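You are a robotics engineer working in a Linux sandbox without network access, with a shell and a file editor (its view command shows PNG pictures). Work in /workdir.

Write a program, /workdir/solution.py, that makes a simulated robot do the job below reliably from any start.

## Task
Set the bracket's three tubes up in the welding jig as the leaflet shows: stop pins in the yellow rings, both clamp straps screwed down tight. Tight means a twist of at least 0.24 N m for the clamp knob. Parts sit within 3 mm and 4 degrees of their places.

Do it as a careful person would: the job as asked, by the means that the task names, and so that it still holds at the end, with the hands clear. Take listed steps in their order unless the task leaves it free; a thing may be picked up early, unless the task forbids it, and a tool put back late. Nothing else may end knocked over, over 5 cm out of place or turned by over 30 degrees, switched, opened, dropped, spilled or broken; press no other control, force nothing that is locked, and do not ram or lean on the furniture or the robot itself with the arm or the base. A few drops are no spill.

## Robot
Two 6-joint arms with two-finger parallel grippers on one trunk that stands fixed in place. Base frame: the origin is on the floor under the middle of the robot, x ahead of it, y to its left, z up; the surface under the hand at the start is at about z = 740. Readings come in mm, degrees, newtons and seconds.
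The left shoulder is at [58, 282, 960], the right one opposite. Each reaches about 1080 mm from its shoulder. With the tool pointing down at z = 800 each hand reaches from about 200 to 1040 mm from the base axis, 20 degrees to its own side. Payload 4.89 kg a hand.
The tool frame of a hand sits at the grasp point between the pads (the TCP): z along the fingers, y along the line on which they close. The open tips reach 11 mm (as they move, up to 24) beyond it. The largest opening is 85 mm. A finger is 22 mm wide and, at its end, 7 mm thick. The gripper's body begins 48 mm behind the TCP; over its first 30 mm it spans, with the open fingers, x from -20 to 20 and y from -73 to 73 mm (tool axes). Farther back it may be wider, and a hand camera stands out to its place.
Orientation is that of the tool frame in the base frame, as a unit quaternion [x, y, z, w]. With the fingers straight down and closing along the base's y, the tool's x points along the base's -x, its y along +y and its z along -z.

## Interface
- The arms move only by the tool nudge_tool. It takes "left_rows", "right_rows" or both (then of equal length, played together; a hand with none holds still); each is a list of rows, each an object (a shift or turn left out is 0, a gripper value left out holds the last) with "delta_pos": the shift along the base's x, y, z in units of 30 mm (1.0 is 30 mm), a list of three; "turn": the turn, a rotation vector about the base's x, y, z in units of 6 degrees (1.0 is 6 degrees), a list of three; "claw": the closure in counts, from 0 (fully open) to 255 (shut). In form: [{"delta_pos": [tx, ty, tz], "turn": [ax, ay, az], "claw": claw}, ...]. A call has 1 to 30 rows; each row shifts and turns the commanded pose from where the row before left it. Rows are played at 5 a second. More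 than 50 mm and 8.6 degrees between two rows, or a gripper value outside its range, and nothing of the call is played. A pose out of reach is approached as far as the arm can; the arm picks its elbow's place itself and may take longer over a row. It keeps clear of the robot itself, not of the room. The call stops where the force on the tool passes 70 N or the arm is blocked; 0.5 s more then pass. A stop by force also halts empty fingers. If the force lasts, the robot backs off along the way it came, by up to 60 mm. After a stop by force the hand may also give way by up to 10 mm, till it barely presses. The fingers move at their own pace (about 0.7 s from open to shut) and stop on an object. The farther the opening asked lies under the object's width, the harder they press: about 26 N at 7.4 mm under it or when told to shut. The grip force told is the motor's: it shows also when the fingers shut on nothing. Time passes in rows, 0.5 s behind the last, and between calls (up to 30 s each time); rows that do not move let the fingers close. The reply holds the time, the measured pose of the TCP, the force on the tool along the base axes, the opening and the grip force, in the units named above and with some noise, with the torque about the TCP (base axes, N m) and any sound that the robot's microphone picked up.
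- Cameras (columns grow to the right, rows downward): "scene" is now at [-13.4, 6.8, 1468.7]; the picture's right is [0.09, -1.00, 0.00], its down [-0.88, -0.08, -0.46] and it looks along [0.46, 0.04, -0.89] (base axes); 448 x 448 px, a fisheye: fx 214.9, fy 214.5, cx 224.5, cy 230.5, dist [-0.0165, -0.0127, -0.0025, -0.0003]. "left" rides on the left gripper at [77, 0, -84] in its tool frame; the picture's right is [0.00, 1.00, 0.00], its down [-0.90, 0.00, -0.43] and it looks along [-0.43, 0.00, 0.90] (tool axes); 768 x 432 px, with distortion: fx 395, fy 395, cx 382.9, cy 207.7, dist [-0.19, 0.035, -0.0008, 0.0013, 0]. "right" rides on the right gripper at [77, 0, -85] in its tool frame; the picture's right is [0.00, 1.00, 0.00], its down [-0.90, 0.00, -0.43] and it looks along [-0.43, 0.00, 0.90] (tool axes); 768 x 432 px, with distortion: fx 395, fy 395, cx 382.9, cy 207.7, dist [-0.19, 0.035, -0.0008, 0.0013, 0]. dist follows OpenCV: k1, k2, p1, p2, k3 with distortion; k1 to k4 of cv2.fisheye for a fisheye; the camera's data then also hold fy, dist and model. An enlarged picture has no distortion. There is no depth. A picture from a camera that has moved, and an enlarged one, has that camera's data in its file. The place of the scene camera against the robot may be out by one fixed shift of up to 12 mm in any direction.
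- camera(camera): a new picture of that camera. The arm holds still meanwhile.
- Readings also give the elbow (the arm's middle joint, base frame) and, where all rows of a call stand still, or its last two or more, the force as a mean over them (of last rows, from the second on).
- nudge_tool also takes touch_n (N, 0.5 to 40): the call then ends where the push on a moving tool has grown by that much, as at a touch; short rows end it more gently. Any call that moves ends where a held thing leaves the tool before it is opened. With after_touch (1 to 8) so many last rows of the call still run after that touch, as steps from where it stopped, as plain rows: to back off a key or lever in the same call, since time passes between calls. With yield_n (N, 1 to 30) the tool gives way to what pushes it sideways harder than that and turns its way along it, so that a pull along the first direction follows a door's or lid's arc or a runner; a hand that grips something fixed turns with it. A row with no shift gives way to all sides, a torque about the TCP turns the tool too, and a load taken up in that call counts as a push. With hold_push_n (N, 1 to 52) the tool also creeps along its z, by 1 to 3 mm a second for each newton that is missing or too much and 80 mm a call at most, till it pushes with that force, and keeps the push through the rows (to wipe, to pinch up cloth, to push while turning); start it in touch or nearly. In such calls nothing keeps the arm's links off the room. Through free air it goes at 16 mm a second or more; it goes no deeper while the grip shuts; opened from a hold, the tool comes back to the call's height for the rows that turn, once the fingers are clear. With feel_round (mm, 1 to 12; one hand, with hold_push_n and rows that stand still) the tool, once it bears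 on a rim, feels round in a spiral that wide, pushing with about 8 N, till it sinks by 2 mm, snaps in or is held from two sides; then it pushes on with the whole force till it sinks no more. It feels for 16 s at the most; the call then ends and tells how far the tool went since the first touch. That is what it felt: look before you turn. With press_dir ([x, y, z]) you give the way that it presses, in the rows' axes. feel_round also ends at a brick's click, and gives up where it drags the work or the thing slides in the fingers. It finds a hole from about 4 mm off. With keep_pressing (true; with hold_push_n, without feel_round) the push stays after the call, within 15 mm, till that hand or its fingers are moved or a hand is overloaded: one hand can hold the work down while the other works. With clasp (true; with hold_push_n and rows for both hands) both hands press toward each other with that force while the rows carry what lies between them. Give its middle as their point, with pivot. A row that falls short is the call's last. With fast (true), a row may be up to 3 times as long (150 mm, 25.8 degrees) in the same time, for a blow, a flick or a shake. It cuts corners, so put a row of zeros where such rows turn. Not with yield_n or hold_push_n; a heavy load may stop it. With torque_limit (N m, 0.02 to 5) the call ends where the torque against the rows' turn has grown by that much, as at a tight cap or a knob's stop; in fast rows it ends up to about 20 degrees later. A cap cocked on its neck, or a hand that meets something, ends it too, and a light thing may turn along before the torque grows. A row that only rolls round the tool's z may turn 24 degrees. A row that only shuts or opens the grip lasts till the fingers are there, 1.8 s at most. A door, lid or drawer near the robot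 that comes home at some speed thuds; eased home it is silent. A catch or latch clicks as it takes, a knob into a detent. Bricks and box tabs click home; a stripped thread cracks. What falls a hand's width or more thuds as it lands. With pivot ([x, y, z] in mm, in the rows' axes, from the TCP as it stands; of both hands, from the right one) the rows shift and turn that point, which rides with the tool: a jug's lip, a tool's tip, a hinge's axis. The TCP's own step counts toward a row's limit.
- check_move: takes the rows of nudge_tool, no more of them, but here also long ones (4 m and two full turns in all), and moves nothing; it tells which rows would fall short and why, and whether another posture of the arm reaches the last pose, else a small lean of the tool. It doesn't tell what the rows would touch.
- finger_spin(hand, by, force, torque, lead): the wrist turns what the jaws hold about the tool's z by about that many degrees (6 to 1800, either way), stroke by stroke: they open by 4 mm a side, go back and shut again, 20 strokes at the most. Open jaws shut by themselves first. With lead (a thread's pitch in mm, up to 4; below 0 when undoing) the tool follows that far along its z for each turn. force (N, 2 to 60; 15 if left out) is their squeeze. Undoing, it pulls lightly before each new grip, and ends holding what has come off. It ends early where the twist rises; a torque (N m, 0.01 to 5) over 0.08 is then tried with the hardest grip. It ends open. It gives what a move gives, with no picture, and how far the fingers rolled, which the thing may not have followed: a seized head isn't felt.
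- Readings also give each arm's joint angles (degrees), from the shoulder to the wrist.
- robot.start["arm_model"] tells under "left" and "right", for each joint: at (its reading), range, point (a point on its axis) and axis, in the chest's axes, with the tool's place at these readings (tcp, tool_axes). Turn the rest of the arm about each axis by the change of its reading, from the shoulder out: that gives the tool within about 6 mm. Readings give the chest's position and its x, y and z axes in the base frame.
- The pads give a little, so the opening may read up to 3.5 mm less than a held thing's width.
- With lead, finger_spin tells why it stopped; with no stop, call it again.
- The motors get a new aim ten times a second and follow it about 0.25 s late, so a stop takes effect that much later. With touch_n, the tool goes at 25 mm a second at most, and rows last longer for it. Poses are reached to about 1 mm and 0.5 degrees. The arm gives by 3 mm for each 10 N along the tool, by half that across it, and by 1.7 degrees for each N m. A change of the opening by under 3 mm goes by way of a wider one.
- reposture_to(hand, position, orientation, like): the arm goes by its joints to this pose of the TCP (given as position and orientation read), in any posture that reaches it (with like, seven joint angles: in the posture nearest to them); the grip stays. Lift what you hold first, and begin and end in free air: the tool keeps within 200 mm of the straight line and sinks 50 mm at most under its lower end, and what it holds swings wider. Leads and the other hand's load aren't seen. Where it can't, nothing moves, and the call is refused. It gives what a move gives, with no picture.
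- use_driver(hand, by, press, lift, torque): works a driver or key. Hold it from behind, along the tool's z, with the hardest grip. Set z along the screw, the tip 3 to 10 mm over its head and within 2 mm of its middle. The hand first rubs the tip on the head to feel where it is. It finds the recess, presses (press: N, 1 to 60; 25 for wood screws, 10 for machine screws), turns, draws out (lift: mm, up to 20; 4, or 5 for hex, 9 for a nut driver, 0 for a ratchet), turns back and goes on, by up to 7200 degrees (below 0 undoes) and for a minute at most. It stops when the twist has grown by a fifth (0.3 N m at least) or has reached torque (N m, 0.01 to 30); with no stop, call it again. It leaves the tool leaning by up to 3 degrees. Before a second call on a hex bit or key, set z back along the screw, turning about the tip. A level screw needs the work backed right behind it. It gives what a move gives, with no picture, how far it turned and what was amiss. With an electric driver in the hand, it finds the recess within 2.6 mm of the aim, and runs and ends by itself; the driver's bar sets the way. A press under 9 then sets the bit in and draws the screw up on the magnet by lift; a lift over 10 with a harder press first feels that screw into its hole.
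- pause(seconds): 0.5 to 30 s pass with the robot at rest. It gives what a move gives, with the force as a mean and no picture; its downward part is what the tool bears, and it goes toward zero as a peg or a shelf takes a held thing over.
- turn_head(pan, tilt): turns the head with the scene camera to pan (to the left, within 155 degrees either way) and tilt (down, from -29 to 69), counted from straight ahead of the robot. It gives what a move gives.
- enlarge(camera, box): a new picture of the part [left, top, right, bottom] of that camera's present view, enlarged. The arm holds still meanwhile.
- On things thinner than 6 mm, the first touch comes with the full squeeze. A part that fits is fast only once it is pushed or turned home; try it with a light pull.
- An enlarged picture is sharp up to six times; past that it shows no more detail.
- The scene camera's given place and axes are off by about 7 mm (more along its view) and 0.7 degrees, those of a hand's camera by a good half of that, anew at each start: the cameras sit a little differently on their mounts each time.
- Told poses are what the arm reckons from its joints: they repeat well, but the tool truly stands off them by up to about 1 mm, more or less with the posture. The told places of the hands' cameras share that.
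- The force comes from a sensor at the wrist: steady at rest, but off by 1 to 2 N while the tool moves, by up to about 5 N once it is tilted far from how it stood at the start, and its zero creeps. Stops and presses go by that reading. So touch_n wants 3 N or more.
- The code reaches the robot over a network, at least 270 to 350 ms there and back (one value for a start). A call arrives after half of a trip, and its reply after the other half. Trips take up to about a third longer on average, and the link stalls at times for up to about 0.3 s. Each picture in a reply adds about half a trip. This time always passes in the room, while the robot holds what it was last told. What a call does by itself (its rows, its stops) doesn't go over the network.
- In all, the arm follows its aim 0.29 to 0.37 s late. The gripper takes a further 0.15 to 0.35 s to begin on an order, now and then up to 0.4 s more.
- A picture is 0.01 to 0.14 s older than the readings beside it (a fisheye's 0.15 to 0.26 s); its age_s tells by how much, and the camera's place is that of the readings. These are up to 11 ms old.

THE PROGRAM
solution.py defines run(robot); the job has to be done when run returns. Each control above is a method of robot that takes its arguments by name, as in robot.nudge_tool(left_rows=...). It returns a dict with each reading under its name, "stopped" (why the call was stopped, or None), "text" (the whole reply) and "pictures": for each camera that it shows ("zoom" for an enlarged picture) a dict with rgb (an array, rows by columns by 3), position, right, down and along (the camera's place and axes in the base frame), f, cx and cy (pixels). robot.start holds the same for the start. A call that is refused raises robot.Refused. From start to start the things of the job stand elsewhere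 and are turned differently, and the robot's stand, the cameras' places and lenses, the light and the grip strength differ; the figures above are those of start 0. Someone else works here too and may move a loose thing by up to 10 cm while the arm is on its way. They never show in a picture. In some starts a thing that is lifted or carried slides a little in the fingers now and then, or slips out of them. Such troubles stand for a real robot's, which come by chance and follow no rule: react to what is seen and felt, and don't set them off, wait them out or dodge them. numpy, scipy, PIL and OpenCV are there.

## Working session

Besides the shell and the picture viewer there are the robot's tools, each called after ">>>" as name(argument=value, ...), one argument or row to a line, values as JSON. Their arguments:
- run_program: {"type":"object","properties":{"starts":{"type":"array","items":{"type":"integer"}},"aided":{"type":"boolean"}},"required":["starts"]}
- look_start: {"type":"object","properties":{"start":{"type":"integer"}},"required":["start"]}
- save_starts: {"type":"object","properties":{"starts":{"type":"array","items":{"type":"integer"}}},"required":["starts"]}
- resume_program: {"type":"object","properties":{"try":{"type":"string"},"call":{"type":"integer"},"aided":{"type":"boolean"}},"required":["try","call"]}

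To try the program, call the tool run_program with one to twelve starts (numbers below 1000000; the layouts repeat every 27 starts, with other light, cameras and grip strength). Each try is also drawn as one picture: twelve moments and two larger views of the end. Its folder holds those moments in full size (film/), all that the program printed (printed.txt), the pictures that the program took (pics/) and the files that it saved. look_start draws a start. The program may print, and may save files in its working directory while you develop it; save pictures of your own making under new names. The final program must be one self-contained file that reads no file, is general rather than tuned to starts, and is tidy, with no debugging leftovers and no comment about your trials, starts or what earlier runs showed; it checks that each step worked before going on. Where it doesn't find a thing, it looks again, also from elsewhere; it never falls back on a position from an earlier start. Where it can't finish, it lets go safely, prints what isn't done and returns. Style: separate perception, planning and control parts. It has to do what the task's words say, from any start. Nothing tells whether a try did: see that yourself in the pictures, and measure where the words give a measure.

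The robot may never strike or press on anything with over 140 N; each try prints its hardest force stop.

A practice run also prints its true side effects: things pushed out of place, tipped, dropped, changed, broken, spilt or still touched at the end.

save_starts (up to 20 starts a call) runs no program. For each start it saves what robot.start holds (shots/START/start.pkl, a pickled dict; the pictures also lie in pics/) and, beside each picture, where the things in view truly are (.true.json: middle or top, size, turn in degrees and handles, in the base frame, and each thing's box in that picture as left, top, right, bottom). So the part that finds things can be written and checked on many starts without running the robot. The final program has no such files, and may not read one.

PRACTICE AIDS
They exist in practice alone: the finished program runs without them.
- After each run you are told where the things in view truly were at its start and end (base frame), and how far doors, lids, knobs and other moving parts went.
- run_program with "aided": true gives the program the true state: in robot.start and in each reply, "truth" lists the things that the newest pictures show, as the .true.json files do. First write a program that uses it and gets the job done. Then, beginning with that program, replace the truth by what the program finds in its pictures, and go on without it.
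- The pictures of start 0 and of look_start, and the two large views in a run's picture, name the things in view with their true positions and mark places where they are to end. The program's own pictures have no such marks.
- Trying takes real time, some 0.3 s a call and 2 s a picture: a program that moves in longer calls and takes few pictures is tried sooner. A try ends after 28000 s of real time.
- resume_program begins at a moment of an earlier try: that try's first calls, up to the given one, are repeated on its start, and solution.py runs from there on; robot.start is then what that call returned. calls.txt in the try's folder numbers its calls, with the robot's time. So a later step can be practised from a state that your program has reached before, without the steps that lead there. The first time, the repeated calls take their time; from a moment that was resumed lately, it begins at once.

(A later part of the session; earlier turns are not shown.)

```bash
cd /workdir && wc -l src/*.py dev/*.py && cat src/a_geometry.py src/b_models.py
```

```text
   158 src/a_geometry.py
   196 src/b_models.py
   197 src/c_view.py
   339 src/d_parts.py
   287 src/e_plan.py
   237 src/f_control.py
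   308 src/g_job.py
    32 dev/ba.py
    47 dev/base.py
    12 dev/build.py
    35 dev/col.py
    11 dev/d1.py
    39 dev/devtail.py
    43 dev/exp1.py
    16 dev/exp2.py
    22 dev/exp3.py
    17 dev/exp4.py
    55 dev/exp_base.py
    20 dev/exp_help.py
    47 dev/geo.py
    16 dev/grip.py
    30 dev/jigs.py
    48 dev/lib.py
    15 dev/meas.py
     4 dev/models0.py
    10 dev/mont.py
     9 dev/ov.py
    18 dev/p1.py
    29 dev/p2.py
    35 dev/pl.py
    27 dev/reach.py
    19 dev/st.py
    21 dev/tile.py
     7 dev/tk.py
    29 dev/tri.py
    11 dev/truths.py
  2446 total
"""Sets a bracket's three tubes up in the welding jig, in the order of the jig's leaflet.

Parts of this file: geometry and models, perception, planning, control, and the job itself.
Lengths are in mm and angles in degrees; a pose is a 4 x 4 matrix in the robot's base frame.
"""
from dataclasses import dataclass, field
from functools import cached_property, lru_cache, partial
from itertools import islice, product

import cv2
import numpy as np
from scipy.ndimage import map_coordinates
from scipy.optimize import least_squares
from scipy.spatial import ConvexHull
from scipy.spatial.transform import Rotation

# ======================================================================================
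# Geometry
# ======================================================================================

UP = np.array([0.0, 0.0, 1.0])


def frame(position=(0, 0, 0), axes=None):
    pose = np.eye(4)
    pose[:3, 3] = position
    if axes is not None:
        pose[:3, :3] = axes
    return pose


def shift(x, y, z):
    return frame((x, y, z))


def turn(axis, degrees):
    """A turn about the "x", "y" or "z" axis."""
    i, j = {"x": (1, 2), "y": (2, 0), "z": (0, 1)}[axis]
    cos, sin = np.cos(np.radians(degrees)), np.sin(np.radians(degrees))
    pose = np.eye(4)
    pose[i, i], pose[i, j], pose[j, i], pose[j, j] = cos, -sin, sin, cos
    return pose


def twist(six):
    """The pose given by a shift and a rotation vector."""
    return frame(six[:3], cv2.Rodrigues(np.radians(np.asarray(six[3:6], float)))[0])


def inverse(pose):
    return frame(-pose[:3, :3].T @ pose[:3, 3], pose[:3, :3].T)


def apply(pose, points):
    return np.asarray(points, float) @ pose[:3, :3].T + pose[:3, 3]


def moved(pose, by):
    return frame(by) @ pose


def difference(start, end):
    """The shift and the rotation vector, in base axes, that lead from one pose to another."""
    rotation = Rotation.from_matrix(end[:3, :3] @ start[:3, :3].T)
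    return end[:3, 3] - start[:3, 3], rotation.as_rotvec(degrees=True)


def between(start, end, share):
    offset, rotation = difference(start, end)
    return frame(start[:3, 3] + share * offset, twist([0, 0, 0, *(share * rotation)])[:3, :3] @ start[:3, :3])


def norm(vector):
    return float(np.linalg.norm(vector))


def wrapped(degrees, period=360.0):
    return (degrees + period / 2) % period - period / 2


def heading(vector):
    return float(np.degrees(np.arctan2(vector[1], vector[0])))


def angle_between(a, b):
    return float(np.degrees(np.arccos(np.clip(np.dot(a, b) / (norm(a) * norm(b)), -1, 1))))


def circle(radius, z, count=24):
    angles = np.linspace(0, 2 * np.pi, count, endpoint=False)
    return np.column_stack([radius * np.cos(angles), radius * np.sin(angles), np.full(count, float(z))])


def corners(xs, ys, zs):
    return np.array(list(product(xs, ys, zs)), float)


FINGERS_DOWN = turn("y", 180)


class Kinematics:
    """A six-joint arm with an offset wrist, measured from the robot's own arm model.

    A posture is (azimuth of the arm's plane, the tool's distance along that plane, its height,
    the wrist's pitch, side tilt and roll).
    """

    def __init__(self, model, chest):
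        points, axes = np.array(model["point"]), np.array(model["axis"])
        normal = axes[1]

        def in_plane(vector):
            return norm(vector - normal * (vector @ normal))

        self.shoulder = points[0] + chest
        self.span = in_plane(points[3] - points[1]) + in_plane(points[4] - points[3])
        self.side_offset = (points[5] - points[0]) @ normal
        self.wrist_link = abs((points[6] - points[5]) @ axes[5])
        self.hand_length = abs((points[5] - np.array(model["tcp"])) @ axes[6])
        self.roll_limit = min(np.abs(model["range"][6]))

    def postures(self, poses):
        poses = np.asarray(poses)
        tool = poses[..., :3, 3] - self.shoulder
        wrist = tool - self.hand_length * poses[..., :3, 2]
        radius = np.maximum(np.hypot(wrist[..., 0], wrist[..., 1]), abs(self.side_offset))
        azimuth = np.arctan2(wrist[..., 1], wrist[..., 0]) - np.arcsin(self.side_offset / radius)
        cos, sin = np.cos(azimuth)[..., None], np.sin(azimuth)[..., None]
        axes = poses[..., :3, :3] @ FINGERS_DOWN[:3, :3]
        along = cos * axes[..., 0, :] + sin * axes[..., 1, :]
        across = cos * axes[..., 1, :] - sin * axes[..., 0, :]
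        return np.stack([np.degrees(azimuth),
                         tool[..., 0] * cos[..., 0] + tool[..., 1] * sin[..., 0],
                         poses[..., 2, 3],
                         np.degrees(np.arctan2(along[..., 2], axes[..., 2, 2])),
                         np.degrees(np.arcsin(np.clip(-across[..., 2], -1, 1))),
                         np.degrees(np.arctan2(across[..., 0], across[..., 1]))], -1)

    def pose(self, posture):
        azimuth, distance, height, pitch, tilt, roll = posture
        wrist = turn("y", pitch) @ turn("x", tilt) @ turn("z", roll) @ FINGERS_DOWN
        place = shift(distance, self.side_offset + self.hand_length * wrist[1, 2], height - self.shoulder[2])
        return frame(self.shoulder) @ turn("z", azimuth) @ place @ wrist

    def spare_reach(self, postures):
        """How much farther out the tool could be in each posture."""
        postures = np.asarray(postures)
        pitch, tilt = np.radians(postures[..., 3]), np.radians(postures[..., 4])
        hand = self.hand_length * np.cos(tilt)
        out = postures[..., 1] + hand * np.sin(pitch) - self.wrist_link * np.cos(pitch)
        up = postures[..., 2] - self.shoulder[2] + hand * np.cos(pitch) + self.wrist_link * np.sin(pitch)
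        return np.sqrt(np.maximum(self.span ** 2 - up ** 2, 0)) - out

    def reaches(self, poses, spare=4.0, spare_roll=4.0):
        postures = self.postures(poses)
        return ((self.spare_reach(postures) >= spare) & (postures[..., 1] > 380)
                & (np.abs(postures[..., 5]) <= self.roll_limit - spare_roll) & (np.abs(postures[..., 4]) < 65))



# ======================================================================================
# Models: the parts, the jig and its bench, and the hand
# ======================================================================================


class Solid:
    """A convex body, as its corner points and the planes of its faces."""

    def __init__(self, points, planes=None):
        self.points = np.asarray(points, float)
        self.planes = np.unique(ConvexHull(self.points).equations.round(4), axis=0) if planes is None else planes
        self.low, self.high = self.points.min(0), self.points.max(0)

    def at(self, pose):
        normals = self.planes[:, :3] @ pose[:3, :3].T
        return Solid(apply(pose, self.points), np.column_stack([normals, self.planes[:, 3] - normals @ pose[:3, 3]]))

    def distance(self, points):
        return (points @ self.planes[:, :3].T + self.planes[:, 3]).max(-1)

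    def hides(self, eye, points, grown=0.0):
        """Whether the body lies between the eye and each point."""
        height = self.planes[:, :3] @ eye + self.planes[:, 3] - grown
        slope = (points - eye) @ self.planes[:, :3].T
        crossing = -height / np.where(np.abs(slope) < 1e-9, 1e-9, slope)
        enters = np.where(slope <= -1e-9, crossing, 0).max(-1)
        leaves = np.where(slope > -1e-9, crossing, 1).min(-1)
        return np.maximum(enters, 0) < np.minimum(leaves, 1)

    @cached_property
    def creases(self):
        """Points along the edges, each with the edge's direction, its share of the length, and both faces' normals."""
        hull = ConvexHull(self.points)
        normals = hull.equations[:, :3]
        rows = []
        for face, neighbours in enumerate(hull.neighbors):
            for corner, other in enumerate(neighbours):
                if other > face and normals[face] @ normals[other] < 0.9999:
                    a, b = self.points[np.delete(hull.simplices[face], corner)]
                    count = int(np.clip(norm(b - a) // 2, 1, 40))
                    rows += [(a + (b - a) * (i + 0.5) / count, (b - a) / count, normals[face], normals[other])
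                             for i in range(count)]
        return np.array(rows).transpose(1, 0, 2)

    def skin(self, spacing):
        """Points spread over the body's surface."""
        hull = ConvexHull(self.points)
        points = [self.points]
        for a, b, c in self.points[hull.simplices]:
            count = int(2 * max(norm(b - a), norm(c - a), norm(c - b)) / spacing) + 1
            u, v = (np.indices((count + 1, count + 1)) / count).reshape(2, -1, 1)
            points.append((a + u * (b - a) + v * (c - a))[(u + v)[:, 0] <= 1 + 1e-9])
        points = np.vstack(points)
        return points[np.unique(np.round(points / spacing), axis=0, return_index=True)[1]]


def box(xs, ys, zs):
    return Solid(corners(xs, ys, zs))


def turned_body(*profile, count=24):
    """A body of revolution from (radius, z) pairs."""
    return Solid(np.vstack([circle(radius, z, count) for radius, z in profile]))


def tube(length, mitre=0.0):
    """Square tube along x with rounded edges; a mitre shortens its +y face at both ends."""
    quarter = circle(2.5, 0, 12)[:4, :2] + 10.0
    section = np.vstack([quarter * signs for signs in product((1, -1), repeat=2)])
    return Solid([(end * (length / 2 - mitre * (y + 12.5)), y, z) for end in (1, -1) for y, z in section])


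def tube_top(length, mitre=0.0):
    """The top face alone: a tube's sides mirror whatever it lies on."""
    return Solid([(end * (length / 2 - mitre * (y + 12.5)), y, z) for end in (1, -1) for y in (-12, 12) for z in (11.5, 12.3)])


def knob_outline():
    def rim(angle, inset, z):
        radius = 17.0 + 1.8 * np.cos(np.radians(5 * angle)) - inset
        return radius * np.cos(np.radians(angle)), radius * np.sin(np.radians(angle)), z

    lobe = Solid([rim(angle, inset, z) for angle in range(-24, 25, 8) for inset, z in ((1.5, -2), (0, 0), (0, 10), (1.8, 12))])
    hub = turned_body((11, -12), (11, 0), count=16)
    return [lobe.at(turn("z", 72 * i)) for i in range(5)] + [turned_body((15.3, -1), (15.3, 11), count=15), hub]


@dataclass(eq=False)
class Kind:
    """A sort of part. Its frame has x along a bar, and z along the axis of a round part."""
    name: str
    count: int
    colour: str
    outline: list
    body: list
    width: float
    twins: list
    round: bool = False

    @cached_property
    def points(self):
        return np.vstack([solid.points for solid in self.body])

    @cached_property
    def skin(self):
        return np.vstack([solid.skin(5.0) for solid in self.body])


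PIN_BODY = turned_body((12.5, -17.5), (12.5, 15.5), (10.5, 17.5))
PIN_SHANK = turned_body((5.7, -31.5), (7.7, -29.5), (7.7, -17.5), count=12)
STRAP_BAR = box((-50, 50), (-12.5, 12.5), (-4, 4))
FOUR_FACES = [turn("x", roll) for roll in (0, 90, 180, 270)]

PIN = Kind("stop pin", 3, "gold", [PIN_BODY], [PIN_BODY, PIN_SHANK], 25, [np.eye(4)], round=True)
KNOB = Kind("clamp knob", 2, "red", knob_outline(), [turned_body((18.0, -12), (18.0, 12))], 35, [np.eye(4)], round=True)
STRAP = Kind("clamp strap", 2, "green", [STRAP_BAR], [STRAP_BAR], 25, FOUR_FACES[::2])
LONG = Kind("long tube", 1, "steel", [tube_top(250)], [tube(250)], 25, FOUR_FACES)
SHORT = Kind("short tube", 1, "steel", [tube_top(175)], [tube(175)], 25, FOUR_FACES)
BRACE = Kind("brace", 1, "steel", [tube_top(149, 1.0)], [tube(149, 1.0)], 25, [np.eye(4), turn("y", 180)])
KINDS = [PIN, KNOB, STRAP, LONG, SHORT, BRACE]


@dataclass(eq=False)
class Part:
    kind: Kind
    pose: np.ndarray
    placed: bool = False

    @property
    def centre(self):
        return self.pose[:3, 3]

    def solids(self):
        return [solid.at(self.pose) for solid in self.kind.body]


# The jig's frame lies in the middle of its top face, with x away from the robot.
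RINGS = np.array([[100.0, -75, 0], [-50, 125, 0], [0, 25, 0]])
COVERED = [(-100, 25), (-100, 75), (0, -125), (50, -125), (50, 125), (100, 125), (100, 75)]
HOLES = np.array([(x, y, 0.0) for x in range(-100, 101, 50) for y in range(-125, 126, 50) if (x, y) not in COVERED])
HOLE_RADIUS, RING_RADIUS = 7.9, 16.5
CLAMPS = [shift(37.5, -106, 0), shift(-85, 62.5, 0) @ turn("z", 90)]
STUD_TOP, BENCH_LEVEL, RAIL_LEVEL = 51.5, -16.0, -2.0

BENCH = box((-215, 485), (-600, 600), (-60, BENCH_LEVEL))
PLATE = box((-125, 125), (-150, 150), (BENCH_LEVEL, 0))
FENCE = [box((87.5, 103.5), (59, 128.5), (0, 18)), box((38, 103.5), (112.5, 128.5), (0, 18))]
STUDS = [solid.at(clamp) for clamp in CLAMPS
         for solid in (turned_body((4, 0), (4, STUD_TOP), count=8), turned_body((8, 0), (8, 6.5), count=8))]
HEELS = [solid.at(clamp) for clamp in CLAMPS
         for solid in (box((-52, -32), (-18, 18), (0, 25)), box((-52, -32), (13.5, 18), (25, 30)),
                       box((-52, -32), (-18, -13.5), (25, 30)))]
TABS = [box((-15, 15), (-168, 168), (BENCH_LEVEL, -10))]
STRAP_REST = [box((-92, -77), (-320, -210), (BENCH_LEVEL, RAIL_LEVEL)), box((-32, -17), (-320, -210), (BENCH_LEVEL, RAIL_LEVEL)),
              box((-77, -32), (-275, -255), (BENCH_LEVEL, -9))]
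PIN_RACK = [box((76, 113), (-375, -225), (BENCH_LEVEL, 6)), box((85, 105), (-388, -212), (BENCH_LEVEL, -10))]
FIXTURES = [PLATE, *FENCE, *STUDS, *HEELS, *TABS, *STRAP_REST, *PIN_RACK]
RING_MARKS = [turned_body((RING_RADIUS + 1, -0.2), (RING_RADIUS + 1, 0.2), count=12).at(frame(ring)) for ring in RINGS]

# The leaflet stands like a tent; its frame lies in the middle of its front foot.
LEAFLET = Solid([(x, y, z) for y in (-210, 210) for x, z in ((0, 0), (135, 265), (193, 0))])

CAMERA = frame((77, 0, -85), np.column_stack([(0, 1, 0), (-0.9018, 0, -0.4323), (-0.4323, 0, 0.9018)]))
WIDEST = 85.0


def finger_tip(opening):
    """How far the tips reach beyond the tool's origin."""
    return 11 + np.sqrt(57.5 ** 2 - (37 - (WIDEST - opening) / 2) ** 2) - 44


@lru_cache(maxsize=None)
def fingers(opening):
    """The pads and links of both fingers, in the tool's frame."""
    tip, y = finger_tip(opening), opening / 2
    pad = Solid([(x, y + out, tip - back) for x in (-11, 11) for out, back in ((0, 0), (7.5, 0), (7.5, 7), (0, 38), (7.5, 38))])
    back = Solid([(x, y + out, tip - back) for x in (-8, 8) for out, back in ((7.5, 7), (13, 14), (13, 38), (7.5, 38))])
    link = Solid([(x, y + out, tip - back) for x in (-14, 14) for out, back in ((0, 38), (22, 37), (31, 44), (0, 55))]
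                 + [(x, side, z) for x in (-19, 19) for side, z in ((71, -72), (71, -95), (10, -95), (10, -50))])
    return [solid.at(turn("z", yaw)) for solid in (pad, back, link) for yaw in (0, 180)]


PALM = box((-20, 20), (-40, 40), (-100, -48))
HAND_BACK = [turned_body((42, -100), (42, -190), count=12), box((-55, -30), (-18, 18), (-120, -83)),
             box((30, 98), (-25, 25), (-115, -82)), turned_body((45, -185), (70, -215), (70, -275), (45, -305), count=12)]


@lru_cache(maxsize=None)
def hand_skin(opening):
    """Points on the hand in the tool's frame, and the room that each of them needs."""
    pieces = [(solid, 3.5, 0.0) for solid in fingers(opening)[:4]] + [(solid, 8.0, 3.0) for solid in (*fingers(opening)[4:], PALM)]
    pieces += [(solid, 18.0, 12.0) for solid in HAND_BACK]
    skins = [solid.skin(spacing) for solid, spacing, _ in pieces]
    return np.vstack(skins), np.concatenate([np.full(len(skin), piece[2]) for skin, piece in zip(skins, pieces)])
```

```bash
cd /workdir && cat src/c_view.py
```

```text
# ======================================================================================
# Perception: pictures, the jig, and where the cameras truly sit
# ======================================================================================


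def ramp(values, zero_at, one_at):
    return np.clip((values - zero_at) / (one_at - zero_at), 0, 1)


class View:
    """A hand camera's picture, with the camera's place corrected by its mounting error."""

    def __init__(self, picture, mount, tool, opening, wood=None):
        self.rgb = picture["rgb"]
        u, _, vt = np.linalg.svd(np.column_stack([picture["right"], picture["down"], picture["along"]]))
        self.told = frame(picture["position"], u @ vt)
        self.pose = self.told @ mount
        self.focal = float(picture["f"])
        self.centre = np.array([picture["cx"], picture["cy"]], float) - 0.5
        self.distortion = np.array(picture.get("dist", np.zeros(5)), float)
        self.size = np.array(self.rgb.shape[1::-1])
        self.tool, self.opening, self.wood = tool, opening, wood

    @property
    def eye(self):
        return self.pose[:3, 3]

    def project(self, points, pose=None):
        pose = self.pose if pose is None else pose
        local = (np.asarray(points, float) - pose[:3, 3]) @ pose[:3, :3]
        depth = np.maximum(local[..., 2], 1.0)
        x, y = local[..., 0] / depth, local[..., 1] / depth
        k1, k2, p1, p2, k3 = self.distortion
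        r2 = np.minimum(x * x + y * y, 4.0)
        gain = 1 + r2 * (k1 + r2 * (k2 + r2 * k3))
        return self.centre + self.focal * np.stack([x * gain + 2 * p1 * x * y + p2 * (r2 + 2 * x * x),
                                                    y * gain + p1 * (r2 + 2 * y * y) + 2 * p2 * x * y], -1)

    def inside(self, pixels, border=1.0):
        return np.all((pixels >= border) & (pixels <= self.size - 1 - border), axis=-1)

    def rays(self, pixels):
        plain = (np.asarray(pixels, float).reshape(-1, 1, 2) - self.centre) / self.focal
        plain = cv2.undistortPointsIter(plain, np.eye(3), self.distortion, None, None, (3, 25, 1e-7)).reshape(-1, 2)
        rays = np.column_stack([plain, np.ones(len(plain))]) @ self.pose[:3, :3].T
        return rays / np.linalg.norm(rays, axis=1, keepdims=True)

    def on_level(self, pixels, z):
        rays = self.rays(pixels)
        return self.eye + rays * ((z - self.eye[2]) / np.minimum(rays[:, 2], -1e-3))[:, None]

    def sample(self, image, pixels):
        """The image's values at the pixels; 0 outside it."""
        return map_coordinates(image, [pixels[..., 1], pixels[..., 0]], order=1, cval=0.0)

    def plan_view(self, image, origin, xs, ys):
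        """The image as it lies on the x-y plane of the frame `origin`: rows along x, columns along y."""
        grid = np.stack([*np.meshgrid(xs, ys, indexing="ij"), np.zeros((len(xs), len(ys)))], -1)
        pixels = self.project(apply(origin, grid)).astype(np.float32)
        return cv2.remap(image, pixels[..., 0], pixels[..., 1], cv2.INTER_LINEAR)

    @cached_property
    def hand(self):
        return [solid.at(self.tool) for solid in (*fingers(round(self.opening)), PALM)]

    @cached_property
    def channels(self):
        return cv2.split(self.rgb.astype(np.float32))

    @cached_property
    def log_colour(self):
        return np.log(cv2.GaussianBlur(self.rgb.astype(np.float32), (0, 0), 0.8) + 4)

    @cached_property
    def likeness(self):
        """How much each pixel looks like each material, from 0 to 1, judged against the bench's wood."""
        red, green, blue = np.moveaxis(self.log_colour - self.wood.astype(np.float32), -1, 0)
        cold, vivid = (blue - red) / 0.56, 2 * green - red - blue
        warm = red - green + 0.4 * vivid > 0
        neutral = ramp(np.abs(vivid), 0.3, 0.2)
        return {"gold": ramp(vivid, 0.1, 0.44) * warm,
                "green": ramp(vivid, 0.2, 0.8) * ~warm,
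                "red": ramp(-vivid, 0.15, 0.6),
                "steel": ramp(cold, 0.4, 0.64) * ramp(cold, 0.95, 0.8) * ramp(green, -1.3, -0.8) * neutral,
                "grey": ramp(cold, 0.15, 0.35) * ramp(cold, 0.95, 0.8) * neutral}

    def brightness(self):
        return np.log(cv2.GaussianBlur(self.rgb.astype(np.float32).mean(2), (0, 0), 0.7) + 15)


def hole_evidence(view, origin, xs, ys):
    """A plan view that is high on dark spots the size of the jig's holes."""
    step = xs[1] - xs[0]
    plan = view.plan_view(view.brightness(), origin, xs, ys)
    spots = cv2.GaussianBlur(plan, (0, 0), 11 / step) - cv2.GaussianBlur(plan, (0, 0), 3.5 / step)
    valid = cv2.erode((plan > 2).astype(np.uint8), np.ones((int(24 / step),) * 2, np.uint8))
    return cv2.GaussianBlur(np.clip(spots, -0.1, 0.3) * valid, (0, 0), 4 / step)


def match_holes(view, origin, reach, yaws):
    """The jig's pose near `origin` (within `reach` in x and y) that best explains the dark spots."""
    step, half = 2.0, 100
    xs, ys = (np.arange(-r - half * step, r + half * step + 1, step) for r in reach)
    evidence = hole_evidence(view, origin, xs, ys)
    rgb = view.rgb.astype(np.float32) + 15
    yellow = view.plan_view(np.clip(np.log(rgb[..., 1] / rgb[..., 2]) - 0.6, 0, 0.3), origin, xs, ys)
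    yellow = cv2.GaussianBlur(yellow, (0, 0), 14 / step)
    rows, columns = len(xs) - 2 * half, len(ys) - 2 * half
    best = (-np.inf, None)
    for yaw in yaws:
        score = np.zeros((rows, columns), np.float32)
        for image, places, weight in ((evidence, HOLES, 1.0), (yellow, RINGS, 4.0)):
            for i, j, _ in np.round(apply(turn("z", yaw), places) / step).astype(int) + half:
                score += weight * image[i:i + rows, j:j + columns]
        i, j = np.unravel_index(score.argmax(), score.shape)
        if score[i, j] > best[0]:
            best = (score[i, j], origin @ shift(xs[i + half], ys[j + half], 0) @ turn("z", yaw))
    return best[1]


def measure_holes(view, jig, slack=4.0):
    """The jig's holes that show clearly, as their places in the jig and their pixels."""
    image = view.brightness()
    angles = np.linspace(0, 2 * np.pi, 40, endpoint=False)
    spokes = np.column_stack([np.cos(angles), np.sin(angles), np.zeros(40)])
    design = spokes + UP
    places, pixels = [], []
    for hole in HOLES:
        ringed = any(np.array_equal(hole, ring) for ring in RINGS)
        radius, sign = (RING_RADIUS, -1) if ringed else (HOLE_RADIUS, 1)
        centre = hole.copy()
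        for span in (slack, 2.0, 1.5):
            radii = np.arange(radius - span - 0.5, radius + span + 0.5, 0.1)
            at = view.project(apply(jig, centre + spokes[:, None] * radii[:, None]))
            if not view.inside(at).all():
                break
            profile = view.sample(image, at)
            rise = sign * (profile[:, 10:] - profile[:, :-10])
            found = radii[rise.argmax(1) + 5]
            weights = np.ones(40)
            for _ in range(8):
                fit = np.linalg.lstsq(design * weights[:, None], found * weights, rcond=None)[0]
                errors = found - design @ fit
                weights = 1 / np.hypot(1, errors / 0.25)
            centre[:2] += fit[:2]
        else:
            if (np.abs(errors) < 0.55).mean() > 0.8 and abs(fit[2] - radius) < 0.9 and np.median(rise.max(1)) > 0.04:
                places.append(hole)
                pixels.append(view.project(apply(jig, centre)))
    return np.array(places).reshape(-1, 3), np.array(pixels).reshape(-1, 2)


@dataclass
class Sighting:
    """The jig's holes as one picture shows them."""
    view: View
    places: np.ndarray
    pixels: np.ndarray

    @classmethod
    def of(cls, view, jig, reach=(16, 16), yaws=(-1, 0, 1)):
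        return cls(view, *measure_holes(view, match_holes(view, jig, reach, yaws)))

    def errors(self, jig, camera=None):
        return (self.view.project(apply(jig, self.places), camera) - self.pixels).ravel() * 395 / self.view.focal


def calibrate(sightings, jig):
    """The camera's mounting error and the jig's pose that agree with sightings from several sides."""
    def poses(x):
        return twist(x[:6]), jig @ twist([*x[6:9], 0, 0, x[9]])

    def residuals(x):
        mount, pose = poses(x)
        arm_errors = x[10:].reshape(-1, 6)
        seen = [s.errors(pose, s.view.told @ twist(error) @ mount) / 0.3 for s, error in zip(sightings, arm_errors)]
        return np.concatenate([*seen, x[:3] / 6, x[3:6] / 0.8, (arm_errors / ([0.5] * 3 + [0.06] * 3)).ravel()])

    start = least_squares(lambda x: residuals(np.r_[x, np.zeros(6 * len(sightings))]), np.zeros(10)).x
    fit = least_squares(residuals, np.r_[start, np.zeros(6 * len(sightings))], loss="soft_l1", f_scale=2.0)
    return poses(fit.x)


def jig_from_here(view, jig):
    """The jig's pose as this one picture has it, which takes out the arm's local error."""
    sighting = Sighting(view, *measure_holes(view, jig, 3.0))
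    if len(sighting.places) < 3:
        return jig

    def pose(x):
        return frame(x[:3]) @ jig @ turn("z", x[3])

    fit = least_squares(lambda x: np.r_[sighting.errors(pose(x)) / 0.3, x / [1.0, 1.0, 0.5, 0.1]],
                        np.zeros(4), loss="soft_l1")
    return pose(fit.x)
```

```bash
cd /workdir && cat src/d_parts.py
```

```text
# ======================================================================================
# Perception: the loose parts and the leaflet
# ======================================================================================

FLAT = np.array([15, 15, 0.01, 0.01, 0.01, 15])
FREE = np.array([15, 15, 8, 12, 12, 15])


def hidden(view, points, solids, grown=0.0):
    """Whether any of the solids lies between the camera and each point."""
    flags = np.zeros(len(points), bool)
    if len(points):
        low, high = np.minimum(points.min(0), view.eye) - grown, np.maximum(points.max(0), view.eye) + grown
        for solid in solids:
            if (solid.high > low).all() and (solid.low < high).all():
                flags |= solid.hides(view.eye, points, grown)
    return flags


def beyond(view, points):
    """Points farther along the same lines of sight."""
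    return view.eye + 1.6 * (points - view.eye)


def in_sight(view, points, solids=()):
    return view.inside(view.project(points), 4) & ~hidden(view, points, view.hand, 1.0) & ~hidden(view, points, solids, 0.5)


def wood_colour(views, jig):
    """The bench's colour around the jig as this camera shows it."""
    grid = corners(np.arange(-200, 130, 10), np.arange(-400, 401, 10), [BENCH_LEVEL])
    points = apply(jig, grid[(grid[:, 0] < -140) | (np.abs(grid[:, 1]) > 175)])
    samples = []
    for view in views:
        columns, rows = view.project(points[in_sight(view, points)]).round().astype(int).T
        samples.append(view.log_colour[rows, columns])
    samples = np.vstack(samples)
    return np.median(samples - samples[:, 1:2], 0) + np.median(samples[:, 1])


def silhouette(kind, pose, view):
    """Points on a part's outline, the outward normal at each, and the length of outline that each stands for."""
    eye = apply(inverse(pose), view.eye)
    pieces = []
    for solid in kind.outline:
        points, edges, first, second = solid.creases
        rays = points - eye
        rim = (np.sum(rays * first, 1) > 0) != (np.sum(rays * second, 1) > 0)
        rim[rim] = ~np.any([other.hides(eye, eye + 2 * rays[rim], -0.1) for other in kind.outline if other is not solid], 0)
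        normals = np.cross(edges[rim], rays[rim] / np.linalg.norm(rays[rim], axis=1, keepdims=True))
        normals *= np.sign(np.sum(normals * (first + second)[rim], 1, keepdims=True))
        pieces.append((points[rim], normals))
    points, normals = (np.vstack(column) for column in zip(*pieces))
    lengths = np.maximum(np.linalg.norm(normals, axis=1), 1e-9)
    return apply(pose, points), (normals / lengths[:, None]) @ pose[:3, :3].T, lengths


def halfway(view, points, steps):
    """How many steps out from each point the picture is an even mix of the colours on both sides of it."""
    lines = view.project(points[:, None] + np.linspace(-2.5, 3, 12)[:, None] * steps[:, None])
    colours = np.stack([view.sample(channel, lines) for channel in view.channels], -1)
    colours -= colours[:, -2:].mean(1, keepdims=True)
    inner = colours[:, :2].mean(1, keepdims=True)
    mix = np.sum(colours * inner, -1) / (np.sum(inner * inner, -1) + 1)
    return np.clip(0.5 * ramp(mix, 0.2, 0.8).sum(1) - 2.75, -1.5, 2.0)


@dataclass
class Match:
    """A pose fitted to pictures; `seen` and `found` are lengths of outline on the part's four sides."""
    kind: Kind
    pose: np.ndarray
    seen: np.ndarray
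    found: np.ndarray

    @property
    def score(self):
        return 2 * self.found.sum() - self.seen.sum()

    @property
    def share(self):
        return self.found.sum() / max(self.seen.sum(), 1.0)

    @property
    def good(self):
        return self.found.sum() > 30 and self.share > 0.6 and np.all(self.found > 0.3 * (self.seen - 10))

    @property
    def whole(self):
        return self.good and self.found.min() > 6


class Fitter:
    """Fits parts' outlines to pictures, leaving out what other things hide or share a colour with."""

    def __init__(self, views, scene, ignoring=None):
        self.views, self.ignoring = views, ignoring
        self.others = [part for part in scene.parts if part is not ignoring]
        self.screens = scene.obstacles(ignoring)
        self.rings = [ring.at(scene.jig) for ring in RING_MARKS]

    def lookalikes(self, colour):
        solids = [solid for part in self.others if part.kind.colour == colour for solid in part.solids()]
        return solids + (self.rings if colour == "gold" else [])

    def edges(self, kind, pose, view, span):
        """The visible outline, and how far outside each of its points the colour truly ends."""
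        points, normals, lengths = silhouette(kind, pose, view)
        nearer = view.eye - points
        nearer = points + 3 * nearer / np.linalg.norm(nearer, axis=1, keepdims=True)
        usable = in_sight(view, nearer, self.screens)
        usable &= ~hidden(view, beyond(view, points + normals), self.lookalikes(kind.colour), 0.5)
        points, normals, lengths = points[usable], normals[usable], lengths[usable]
        pixel = np.linalg.norm(points - view.eye, axis=1) / view.focal
        steps = np.linspace(-1, 1, 33) * (span + 2 * pixel)[:, None]
        lines = view.project(points[:, None] + steps[..., None] * normals[:, None])
        profile = view.sample(view.likeness[kind.colour], lines) - 0.5
        last = np.cumsum(profile, 1).argmax(1).clip(0, 31)
        rows = np.arange(len(points))
        inner, outer = profile[rows, last], profile[rows, last + 1]
        crossed = (inner > 0) & (outer <= 0) & view.inside(lines[rows, last + 1])
        offsets = steps[rows, last] + (steps[:, 1] - steps[:, 0]) * inner / np.maximum(inner - outer, 1e-3) * crossed
        if kind.colour != "steel":
            offsets += crossed * pixel * halfway(view, points + offsets[:, None] * normals, pixel[:, None] * normals)
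        return points, normals, lengths, pixel, offsets, crossed

    def fit(self, kind, guess, slack, axes=np.eye(3), spans=(9, 9, 5, 3, 2, 1.2, 1.2)):
        """The best pose near the guess; `slack` is its spread in shift and turn along the given axes."""
        basis = np.kron(np.eye(2), axes)
        prior = basis @ np.diag(1 / np.square(slack)) @ basis.T
        pose = guess
        for span in spans:
            information, pull = prior.copy(), prior @ np.concatenate(difference(pose, guess))
            for view in self.views:
                points, normals, lengths, pixel, offsets, crossed = self.edges(kind, pose, view, span)
                rows = np.hstack([normals, np.radians(np.cross(points - pose[:3, 3], normals))])
                scale = 0.3 * span + 0.3 * pixel
                weights = lengths / 8 * np.where(crossed, 1, 0.3 * (span > 4)) / (scale ** 2 + offsets ** 2)
                information += (rows.T * weights) @ rows
                pull += rows.T @ (weights * offsets)
            step = np.linalg.solve(information, pull)
            pose = frame(pose[:3, 3] + step[:3], twist(step)[:3, :3] @ pose[:3, :3])
        return self.judge(kind, pose)

    def judge(self, kind, pose):
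        seen, found = np.zeros(4), np.zeros(4)
        for view in self.views:
            _, normals, lengths, pixel, offsets, crossed = self.edges(kind, pose, view, 2.5)
            local = normals @ (view.pose if kind.round else pose)[:3, :3]
            side = np.round(np.arctan2(0.8 * local[:, 1], local[:, 0]) / (np.pi / 2)).astype(int) % 4
            tolerance = (1.5 if kind.colour == "steel" else 0.6) + pixel
            seen += np.bincount(side, lengths, 4)
            found += np.bincount(side, lengths * crossed * ramp(np.abs(offsets), 1.3 * tolerance, 0.5 * tolerance), 4)
        return Match(kind, pose, seen, found)


def levelled(kind, pose):
    """The nearest attitude in which the part rests on a flat surface, about the same middle."""
    if kind.round:
        axis = pose[:3, 2]
        if abs(axis[2]) < 0.7:
            return frame(pose[:3, 3]) @ turn("z", heading(axis)) @ turn("y", 90)
        return frame(pose[:3, 3]) @ turn("z", heading(pose[:3, 0])) @ turn("x", 0 if axis[2] > 0 else 180)
    pose = max((pose @ twin for twin in kind.twins), key=lambda twin: twin[2, 2])
    return frame(pose[:3, 3]) @ turn("z", heading(pose[:3, 0]))


def set_on(kind, pose, level):
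    return moved(pose, UP * (level - apply(pose, kind.points)[:, 2].min()))


def lean_of(kind, pose):
    return angle_between(pose[:3, 2], levelled(kind, pose)[:3, 2])


def point_shank(fitter, pose):
    """A lying pin's pose, turned so that its shank is at the end where the pictures show grey."""
    def greyness(option):
        points = apply(option, corners((-3, 0, 3), (-3, 0, 3), (-22, -25, -28)))
        values = np.concatenate([view.sample(view.likeness["grey"], view.project(points[in_sight(view, points, [PIN_BODY.at(option)])]))
                                 for view in fitter.views])
        return (values.sum() + 2) / (len(values) + 5)

    return max((pose, pose @ turn("y", 180)), key=greyness)


def fit_loose(fitter, scene, kind, guess):
    """A loose part's pose near the guess: resting flat if that explains the pictures, else leaning."""
    slack = FREE * ([1, 1, 1, 0.1, 1, 1] if kind.colour == "steel" else 1)
    free = fitter.fit(kind, guess, slack, turn("z", heading(guess[:3, 0]))[:3, :3])
    match = max((fitter.fit(kind, set_on(kind, levelled(kind, free.pose), level), FLAT, spans=(8, 5, 3, 2, 1.2, 1.2))
                 for level in scene.levels_at(free.pose[:3, 3])), key=lambda match: match.score)
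    if free.share > match.share + (0.05 if scene.props(kind, free.pose, fitter.ignoring) else 0.3):
        match = free
    if kind is PIN and abs(match.pose[2, 2]) < 0.7:
        match.pose = point_shank(fitter, match.pose)
    return match


def patches(fitter, scene, view, colour):
    """Unexplained patches of a colour, each as points on a level a little over the bench."""
    step, level = 2.5, scene.jig @ shift(0, 0, BENCH_LEVEL + 22)
    xs, ys = np.arange(BENCH.low[0] - 10, 400, step), np.arange(BENCH.low[1] + 10, BENCH.high[1] - 10, step)
    mask = (view.plan_view(view.likeness[colour], level, xs, ys) > 0.5).astype(np.uint8)
    grid = apply(level, np.stack([*np.meshgrid(xs, ys, indexing="ij"), np.zeros(mask.shape)], -1))
    points = beyond(view, grid[mask > 0])
    mask[mask > 0] = ~hidden(view, points, fitter.lookalikes(colour) + view.hand + [scene.leaflet], 2.0)
    size = 6 if colour == "steel" else 3
    count, labels = cv2.connectedComponents(cv2.morphologyEx(mask, cv2.MORPH_OPEN, np.ones((size, size), np.uint8)))
    found = [grid[labels == label] for label in range(1, count)]
    return [points for points in found if (1200 if colour == "steel" else 250) < len(points) * step ** 2 < 14000]


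def guesses(scene, view, kind, patch):
    """Poses in which a part of this kind could make the patch."""
    middle = patch.mean(0)
    yaw = heading(np.linalg.svd(patch - middle, full_matrices=False)[2][0])
    attitudes = {PIN: [np.eye(4)] + [turn("z", yaw + by) @ turn("y", 90) for by in (0, 45, 90, 135)],
                 KNOB: [turn("z", by) for by in (0, 24, 48)],
                 STRAP: [turn("z", yaw) @ turn("x", roll) for roll in (0, 35, -35)],
                 BRACE: [turn("z", yaw), turn("z", yaw + 180)]}.get(kind, [turn("z", yaw)])
    for attitude, level in product(attitudes, scene.levels_at(middle)):
        pose = set_on(kind, attitude, level)
        height = apply(pose, np.vstack([solid.points for solid in kind.outline]))[:, 2].mean()
        yield moved(pose, view.on_level(view.project(middle), height)[0] * [1, 1, 0])


def discover(views, scene):
    """Adds the parts that the views show and the scene does not hold yet."""
    for colour, view in product(("gold", "red", "green", "steel"), views):
        for patch in patches(Fitter(views, scene), scene, view, colour):
            fitter = Fitter(views, scene)
            tries = [fitter.fit(kind, guess, FLAT, spans=(12, 8, 4, 2)) for kind in scene.missing() if kind.colour == colour
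                     for guess in guesses(scene, view, kind, patch)]
            tries = sorted(tries, key=lambda match: -match.score)[:3]
            best = max((fit_loose(fitter, scene, match.kind, match.pose) for match in tries),
                       key=lambda match: match.score, default=None)
            if best is not None and best.whole:
                scene.parts.append(Part(best.kind, best.pose))


def refresh(views, scene):
    """Brings the loose parts up to date with the views, and forgets those that are gone."""
    for part in [part for part in scene.parts if not part.placed]:
        fitter = Fitter(views, scene, part)
        if fitter.judge(part.kind, part.pose).seen.sum() < 70:
            continue
        starts = [part.pose]
        if part.kind is STRAP:
            starts += [levelled(STRAP, part.pose) @ turn("x", roll) for roll in (0, 35, -35)]
        match = max((fit_loose(fitter, scene, part.kind, start) for start in starts), key=lambda match: match.score)
        if match.whole:
            part.pose = match.pose
        elif not match.good:
            scene.parts.remove(part)
    discover(views, scene)


def fit_in_hand(view, scene, kind, pose):
    """Where a held part truly is: it can slide and swing between the pads, but not across them."""
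    across = view.tool[:3, 1]
    ahead = np.cross(across, pose[:3, 2]) if abs(across @ pose[:3, 2]) < 0.7 else view.tool[:3, 0]
    axes = np.column_stack([ahead / norm(ahead), across, np.cross(ahead / norm(ahead), across)])
    spin = 15 if kind is KNOB else 0.7
    fitter = Fitter([view], scene)
    fitter.screens = []
    firm = fitter.fit(kind, pose, [0.7, 0.4, 0.5, 0.5, 1.0, spin], axes, spans=(3, 2, 1.2, 0.8, 0.8))
    slid = fitter.fit(kind, pose, [8, 0.5, 8, 0.7, 15, spin], axes, spans=(12, 9, 9, 5, 3, 2, 1.2, 0.8, 0.8))
    return slid if slid.good and slid.share > firm.share + 0.08 else firm


def fit_in_place(views, scene, part, place):
    """Where a part that should sit at its place truly is."""
    fitter = Fitter(views, scene, part)
    spins = (0, 24, 48) if part.kind is KNOB else (0,)
    slack = [5, 5, 3, 2, 2, 15 if part.kind is KNOB else 4]
    return max((fitter.fit(part.kind, place @ turn("z", spin), slack, spans=(6, 5, 3, 2, 1.2, 1.2)) for spin in spins),
               key=lambda match: match.score)


def find_leaflet(views, jig):
    """The leaflet's pose: pale paper inside its front face's border, and none outside it."""
    slope = np.array([135, 0, 265]) / np.hypot(135, 265)
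    foot = [(y, 1) for y in np.linspace(-195, 195, 14)]
    sides = [(y, rise) for y in (-205, 205) for rise in (20, 50, 80, 110)]
    inner = np.array([(0, y, 0) + slope * (rise + 4) for y, rise in foot + sides])
    outer = np.array([(-7, y, 0) for y, _ in foot] + [(0, y * 1.06, 0) + slope * rise for y, rise in sides])
    papers = []
    for view in views:
        paper = view.likeness["grey"] * ramp(view.log_colour[..., 1] - view.wood[1], -0.6, -0.3)
        pixels = np.indices(view.size[::-1] // 4)[::-1].reshape(2, -1).T * 4 + 1.5
        clear = ~hidden(view, view.eye + 400 * view.rays(pixels), view.hand)
        clear = cv2.resize(clear.reshape(view.size[::-1] // 4).astype(np.float32), tuple(view.size))
        papers.append(cv2.GaussianBlur((paper - 0.5) * clear, (0, 0), 1.5))

    def best_of(xs, ys, yaws):
        places = corners(xs, ys, [BENCH_LEVEL])
        best = (-np.inf,)
        for yaw in yaws:
            points = apply(jig, places[:, None] + apply(turn("z", yaw), np.vstack([inner, outer])))
            values = sum(view.sample(paper, view.project(points)) for view, paper in zip(views, papers))
            scores = values[:, :len(inner)].sum(1) - values[:, len(inner):].sum(1)
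            best = max(best, (scores.max(), *places[scores.argmax(), :2], yaw))
        return best

    _, x, y, yaw = best_of(np.arange(130, 340, 8), np.arange(-300, 301, 12), np.arange(-30, 31, 3))
    score, x, y, yaw = best_of(x + np.arange(-8, 9, 2), y + np.arange(-18, 19, 3), yaw + np.arange(-3, 3.1, 1))
    return jig @ shift(x, y, BENCH_LEVEL) @ turn("z", yaw) if score > 6 else None


class Scene:
    """What is known of the workplace."""

    def __init__(self, jig):
        self.jig, self.parts = jig, []
        self.fixtures = [solid.at(jig) for solid in (BENCH, *FIXTURES)]
        self.leaflet = Solid(LEAFLET.points * [1, 2, 1]).at(jig @ shift(150, 0, BENCH_LEVEL))

    def obstacles(self, without=None):
        return self.fixtures + [self.leaflet] + [solid for part in self.parts if part is not without for solid in part.solids()]

    def props(self, kind, pose, without=None):
        """Whether a part in this pose leans, and has something to lean on."""
        skin = apply(pose, kind.skin)
        raised = skin[skin[:, 2] > skin[:, 2].min() + 4]
        return lean_of(kind, pose) > 5 and any(solid.distance(raised).min() < 3 for solid in self.obstacles(without)[1:])

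    def missing(self):
        return [kind for kind in KINDS if sum(part.kind is kind for part in self.parts) < kind.count]

    def levels_at(self, point):
        """The heights of the surfaces that a part around this point could rest on."""
        x, y, _ = apply(inverse(self.jig), point)
        outside = max(abs(x) - PLATE.high[0], abs(y) - PLATE.high[1])
        levels = [BENCH_LEVEL] * int(outside > -25) + [0.0] * int(outside < 15)
        levels += [RAIL_LEVEL] * int(abs(x + 55) < 60 and abs(y + 265) < 80)
        return [self.jig[2, 3] + level for level in levels]
```

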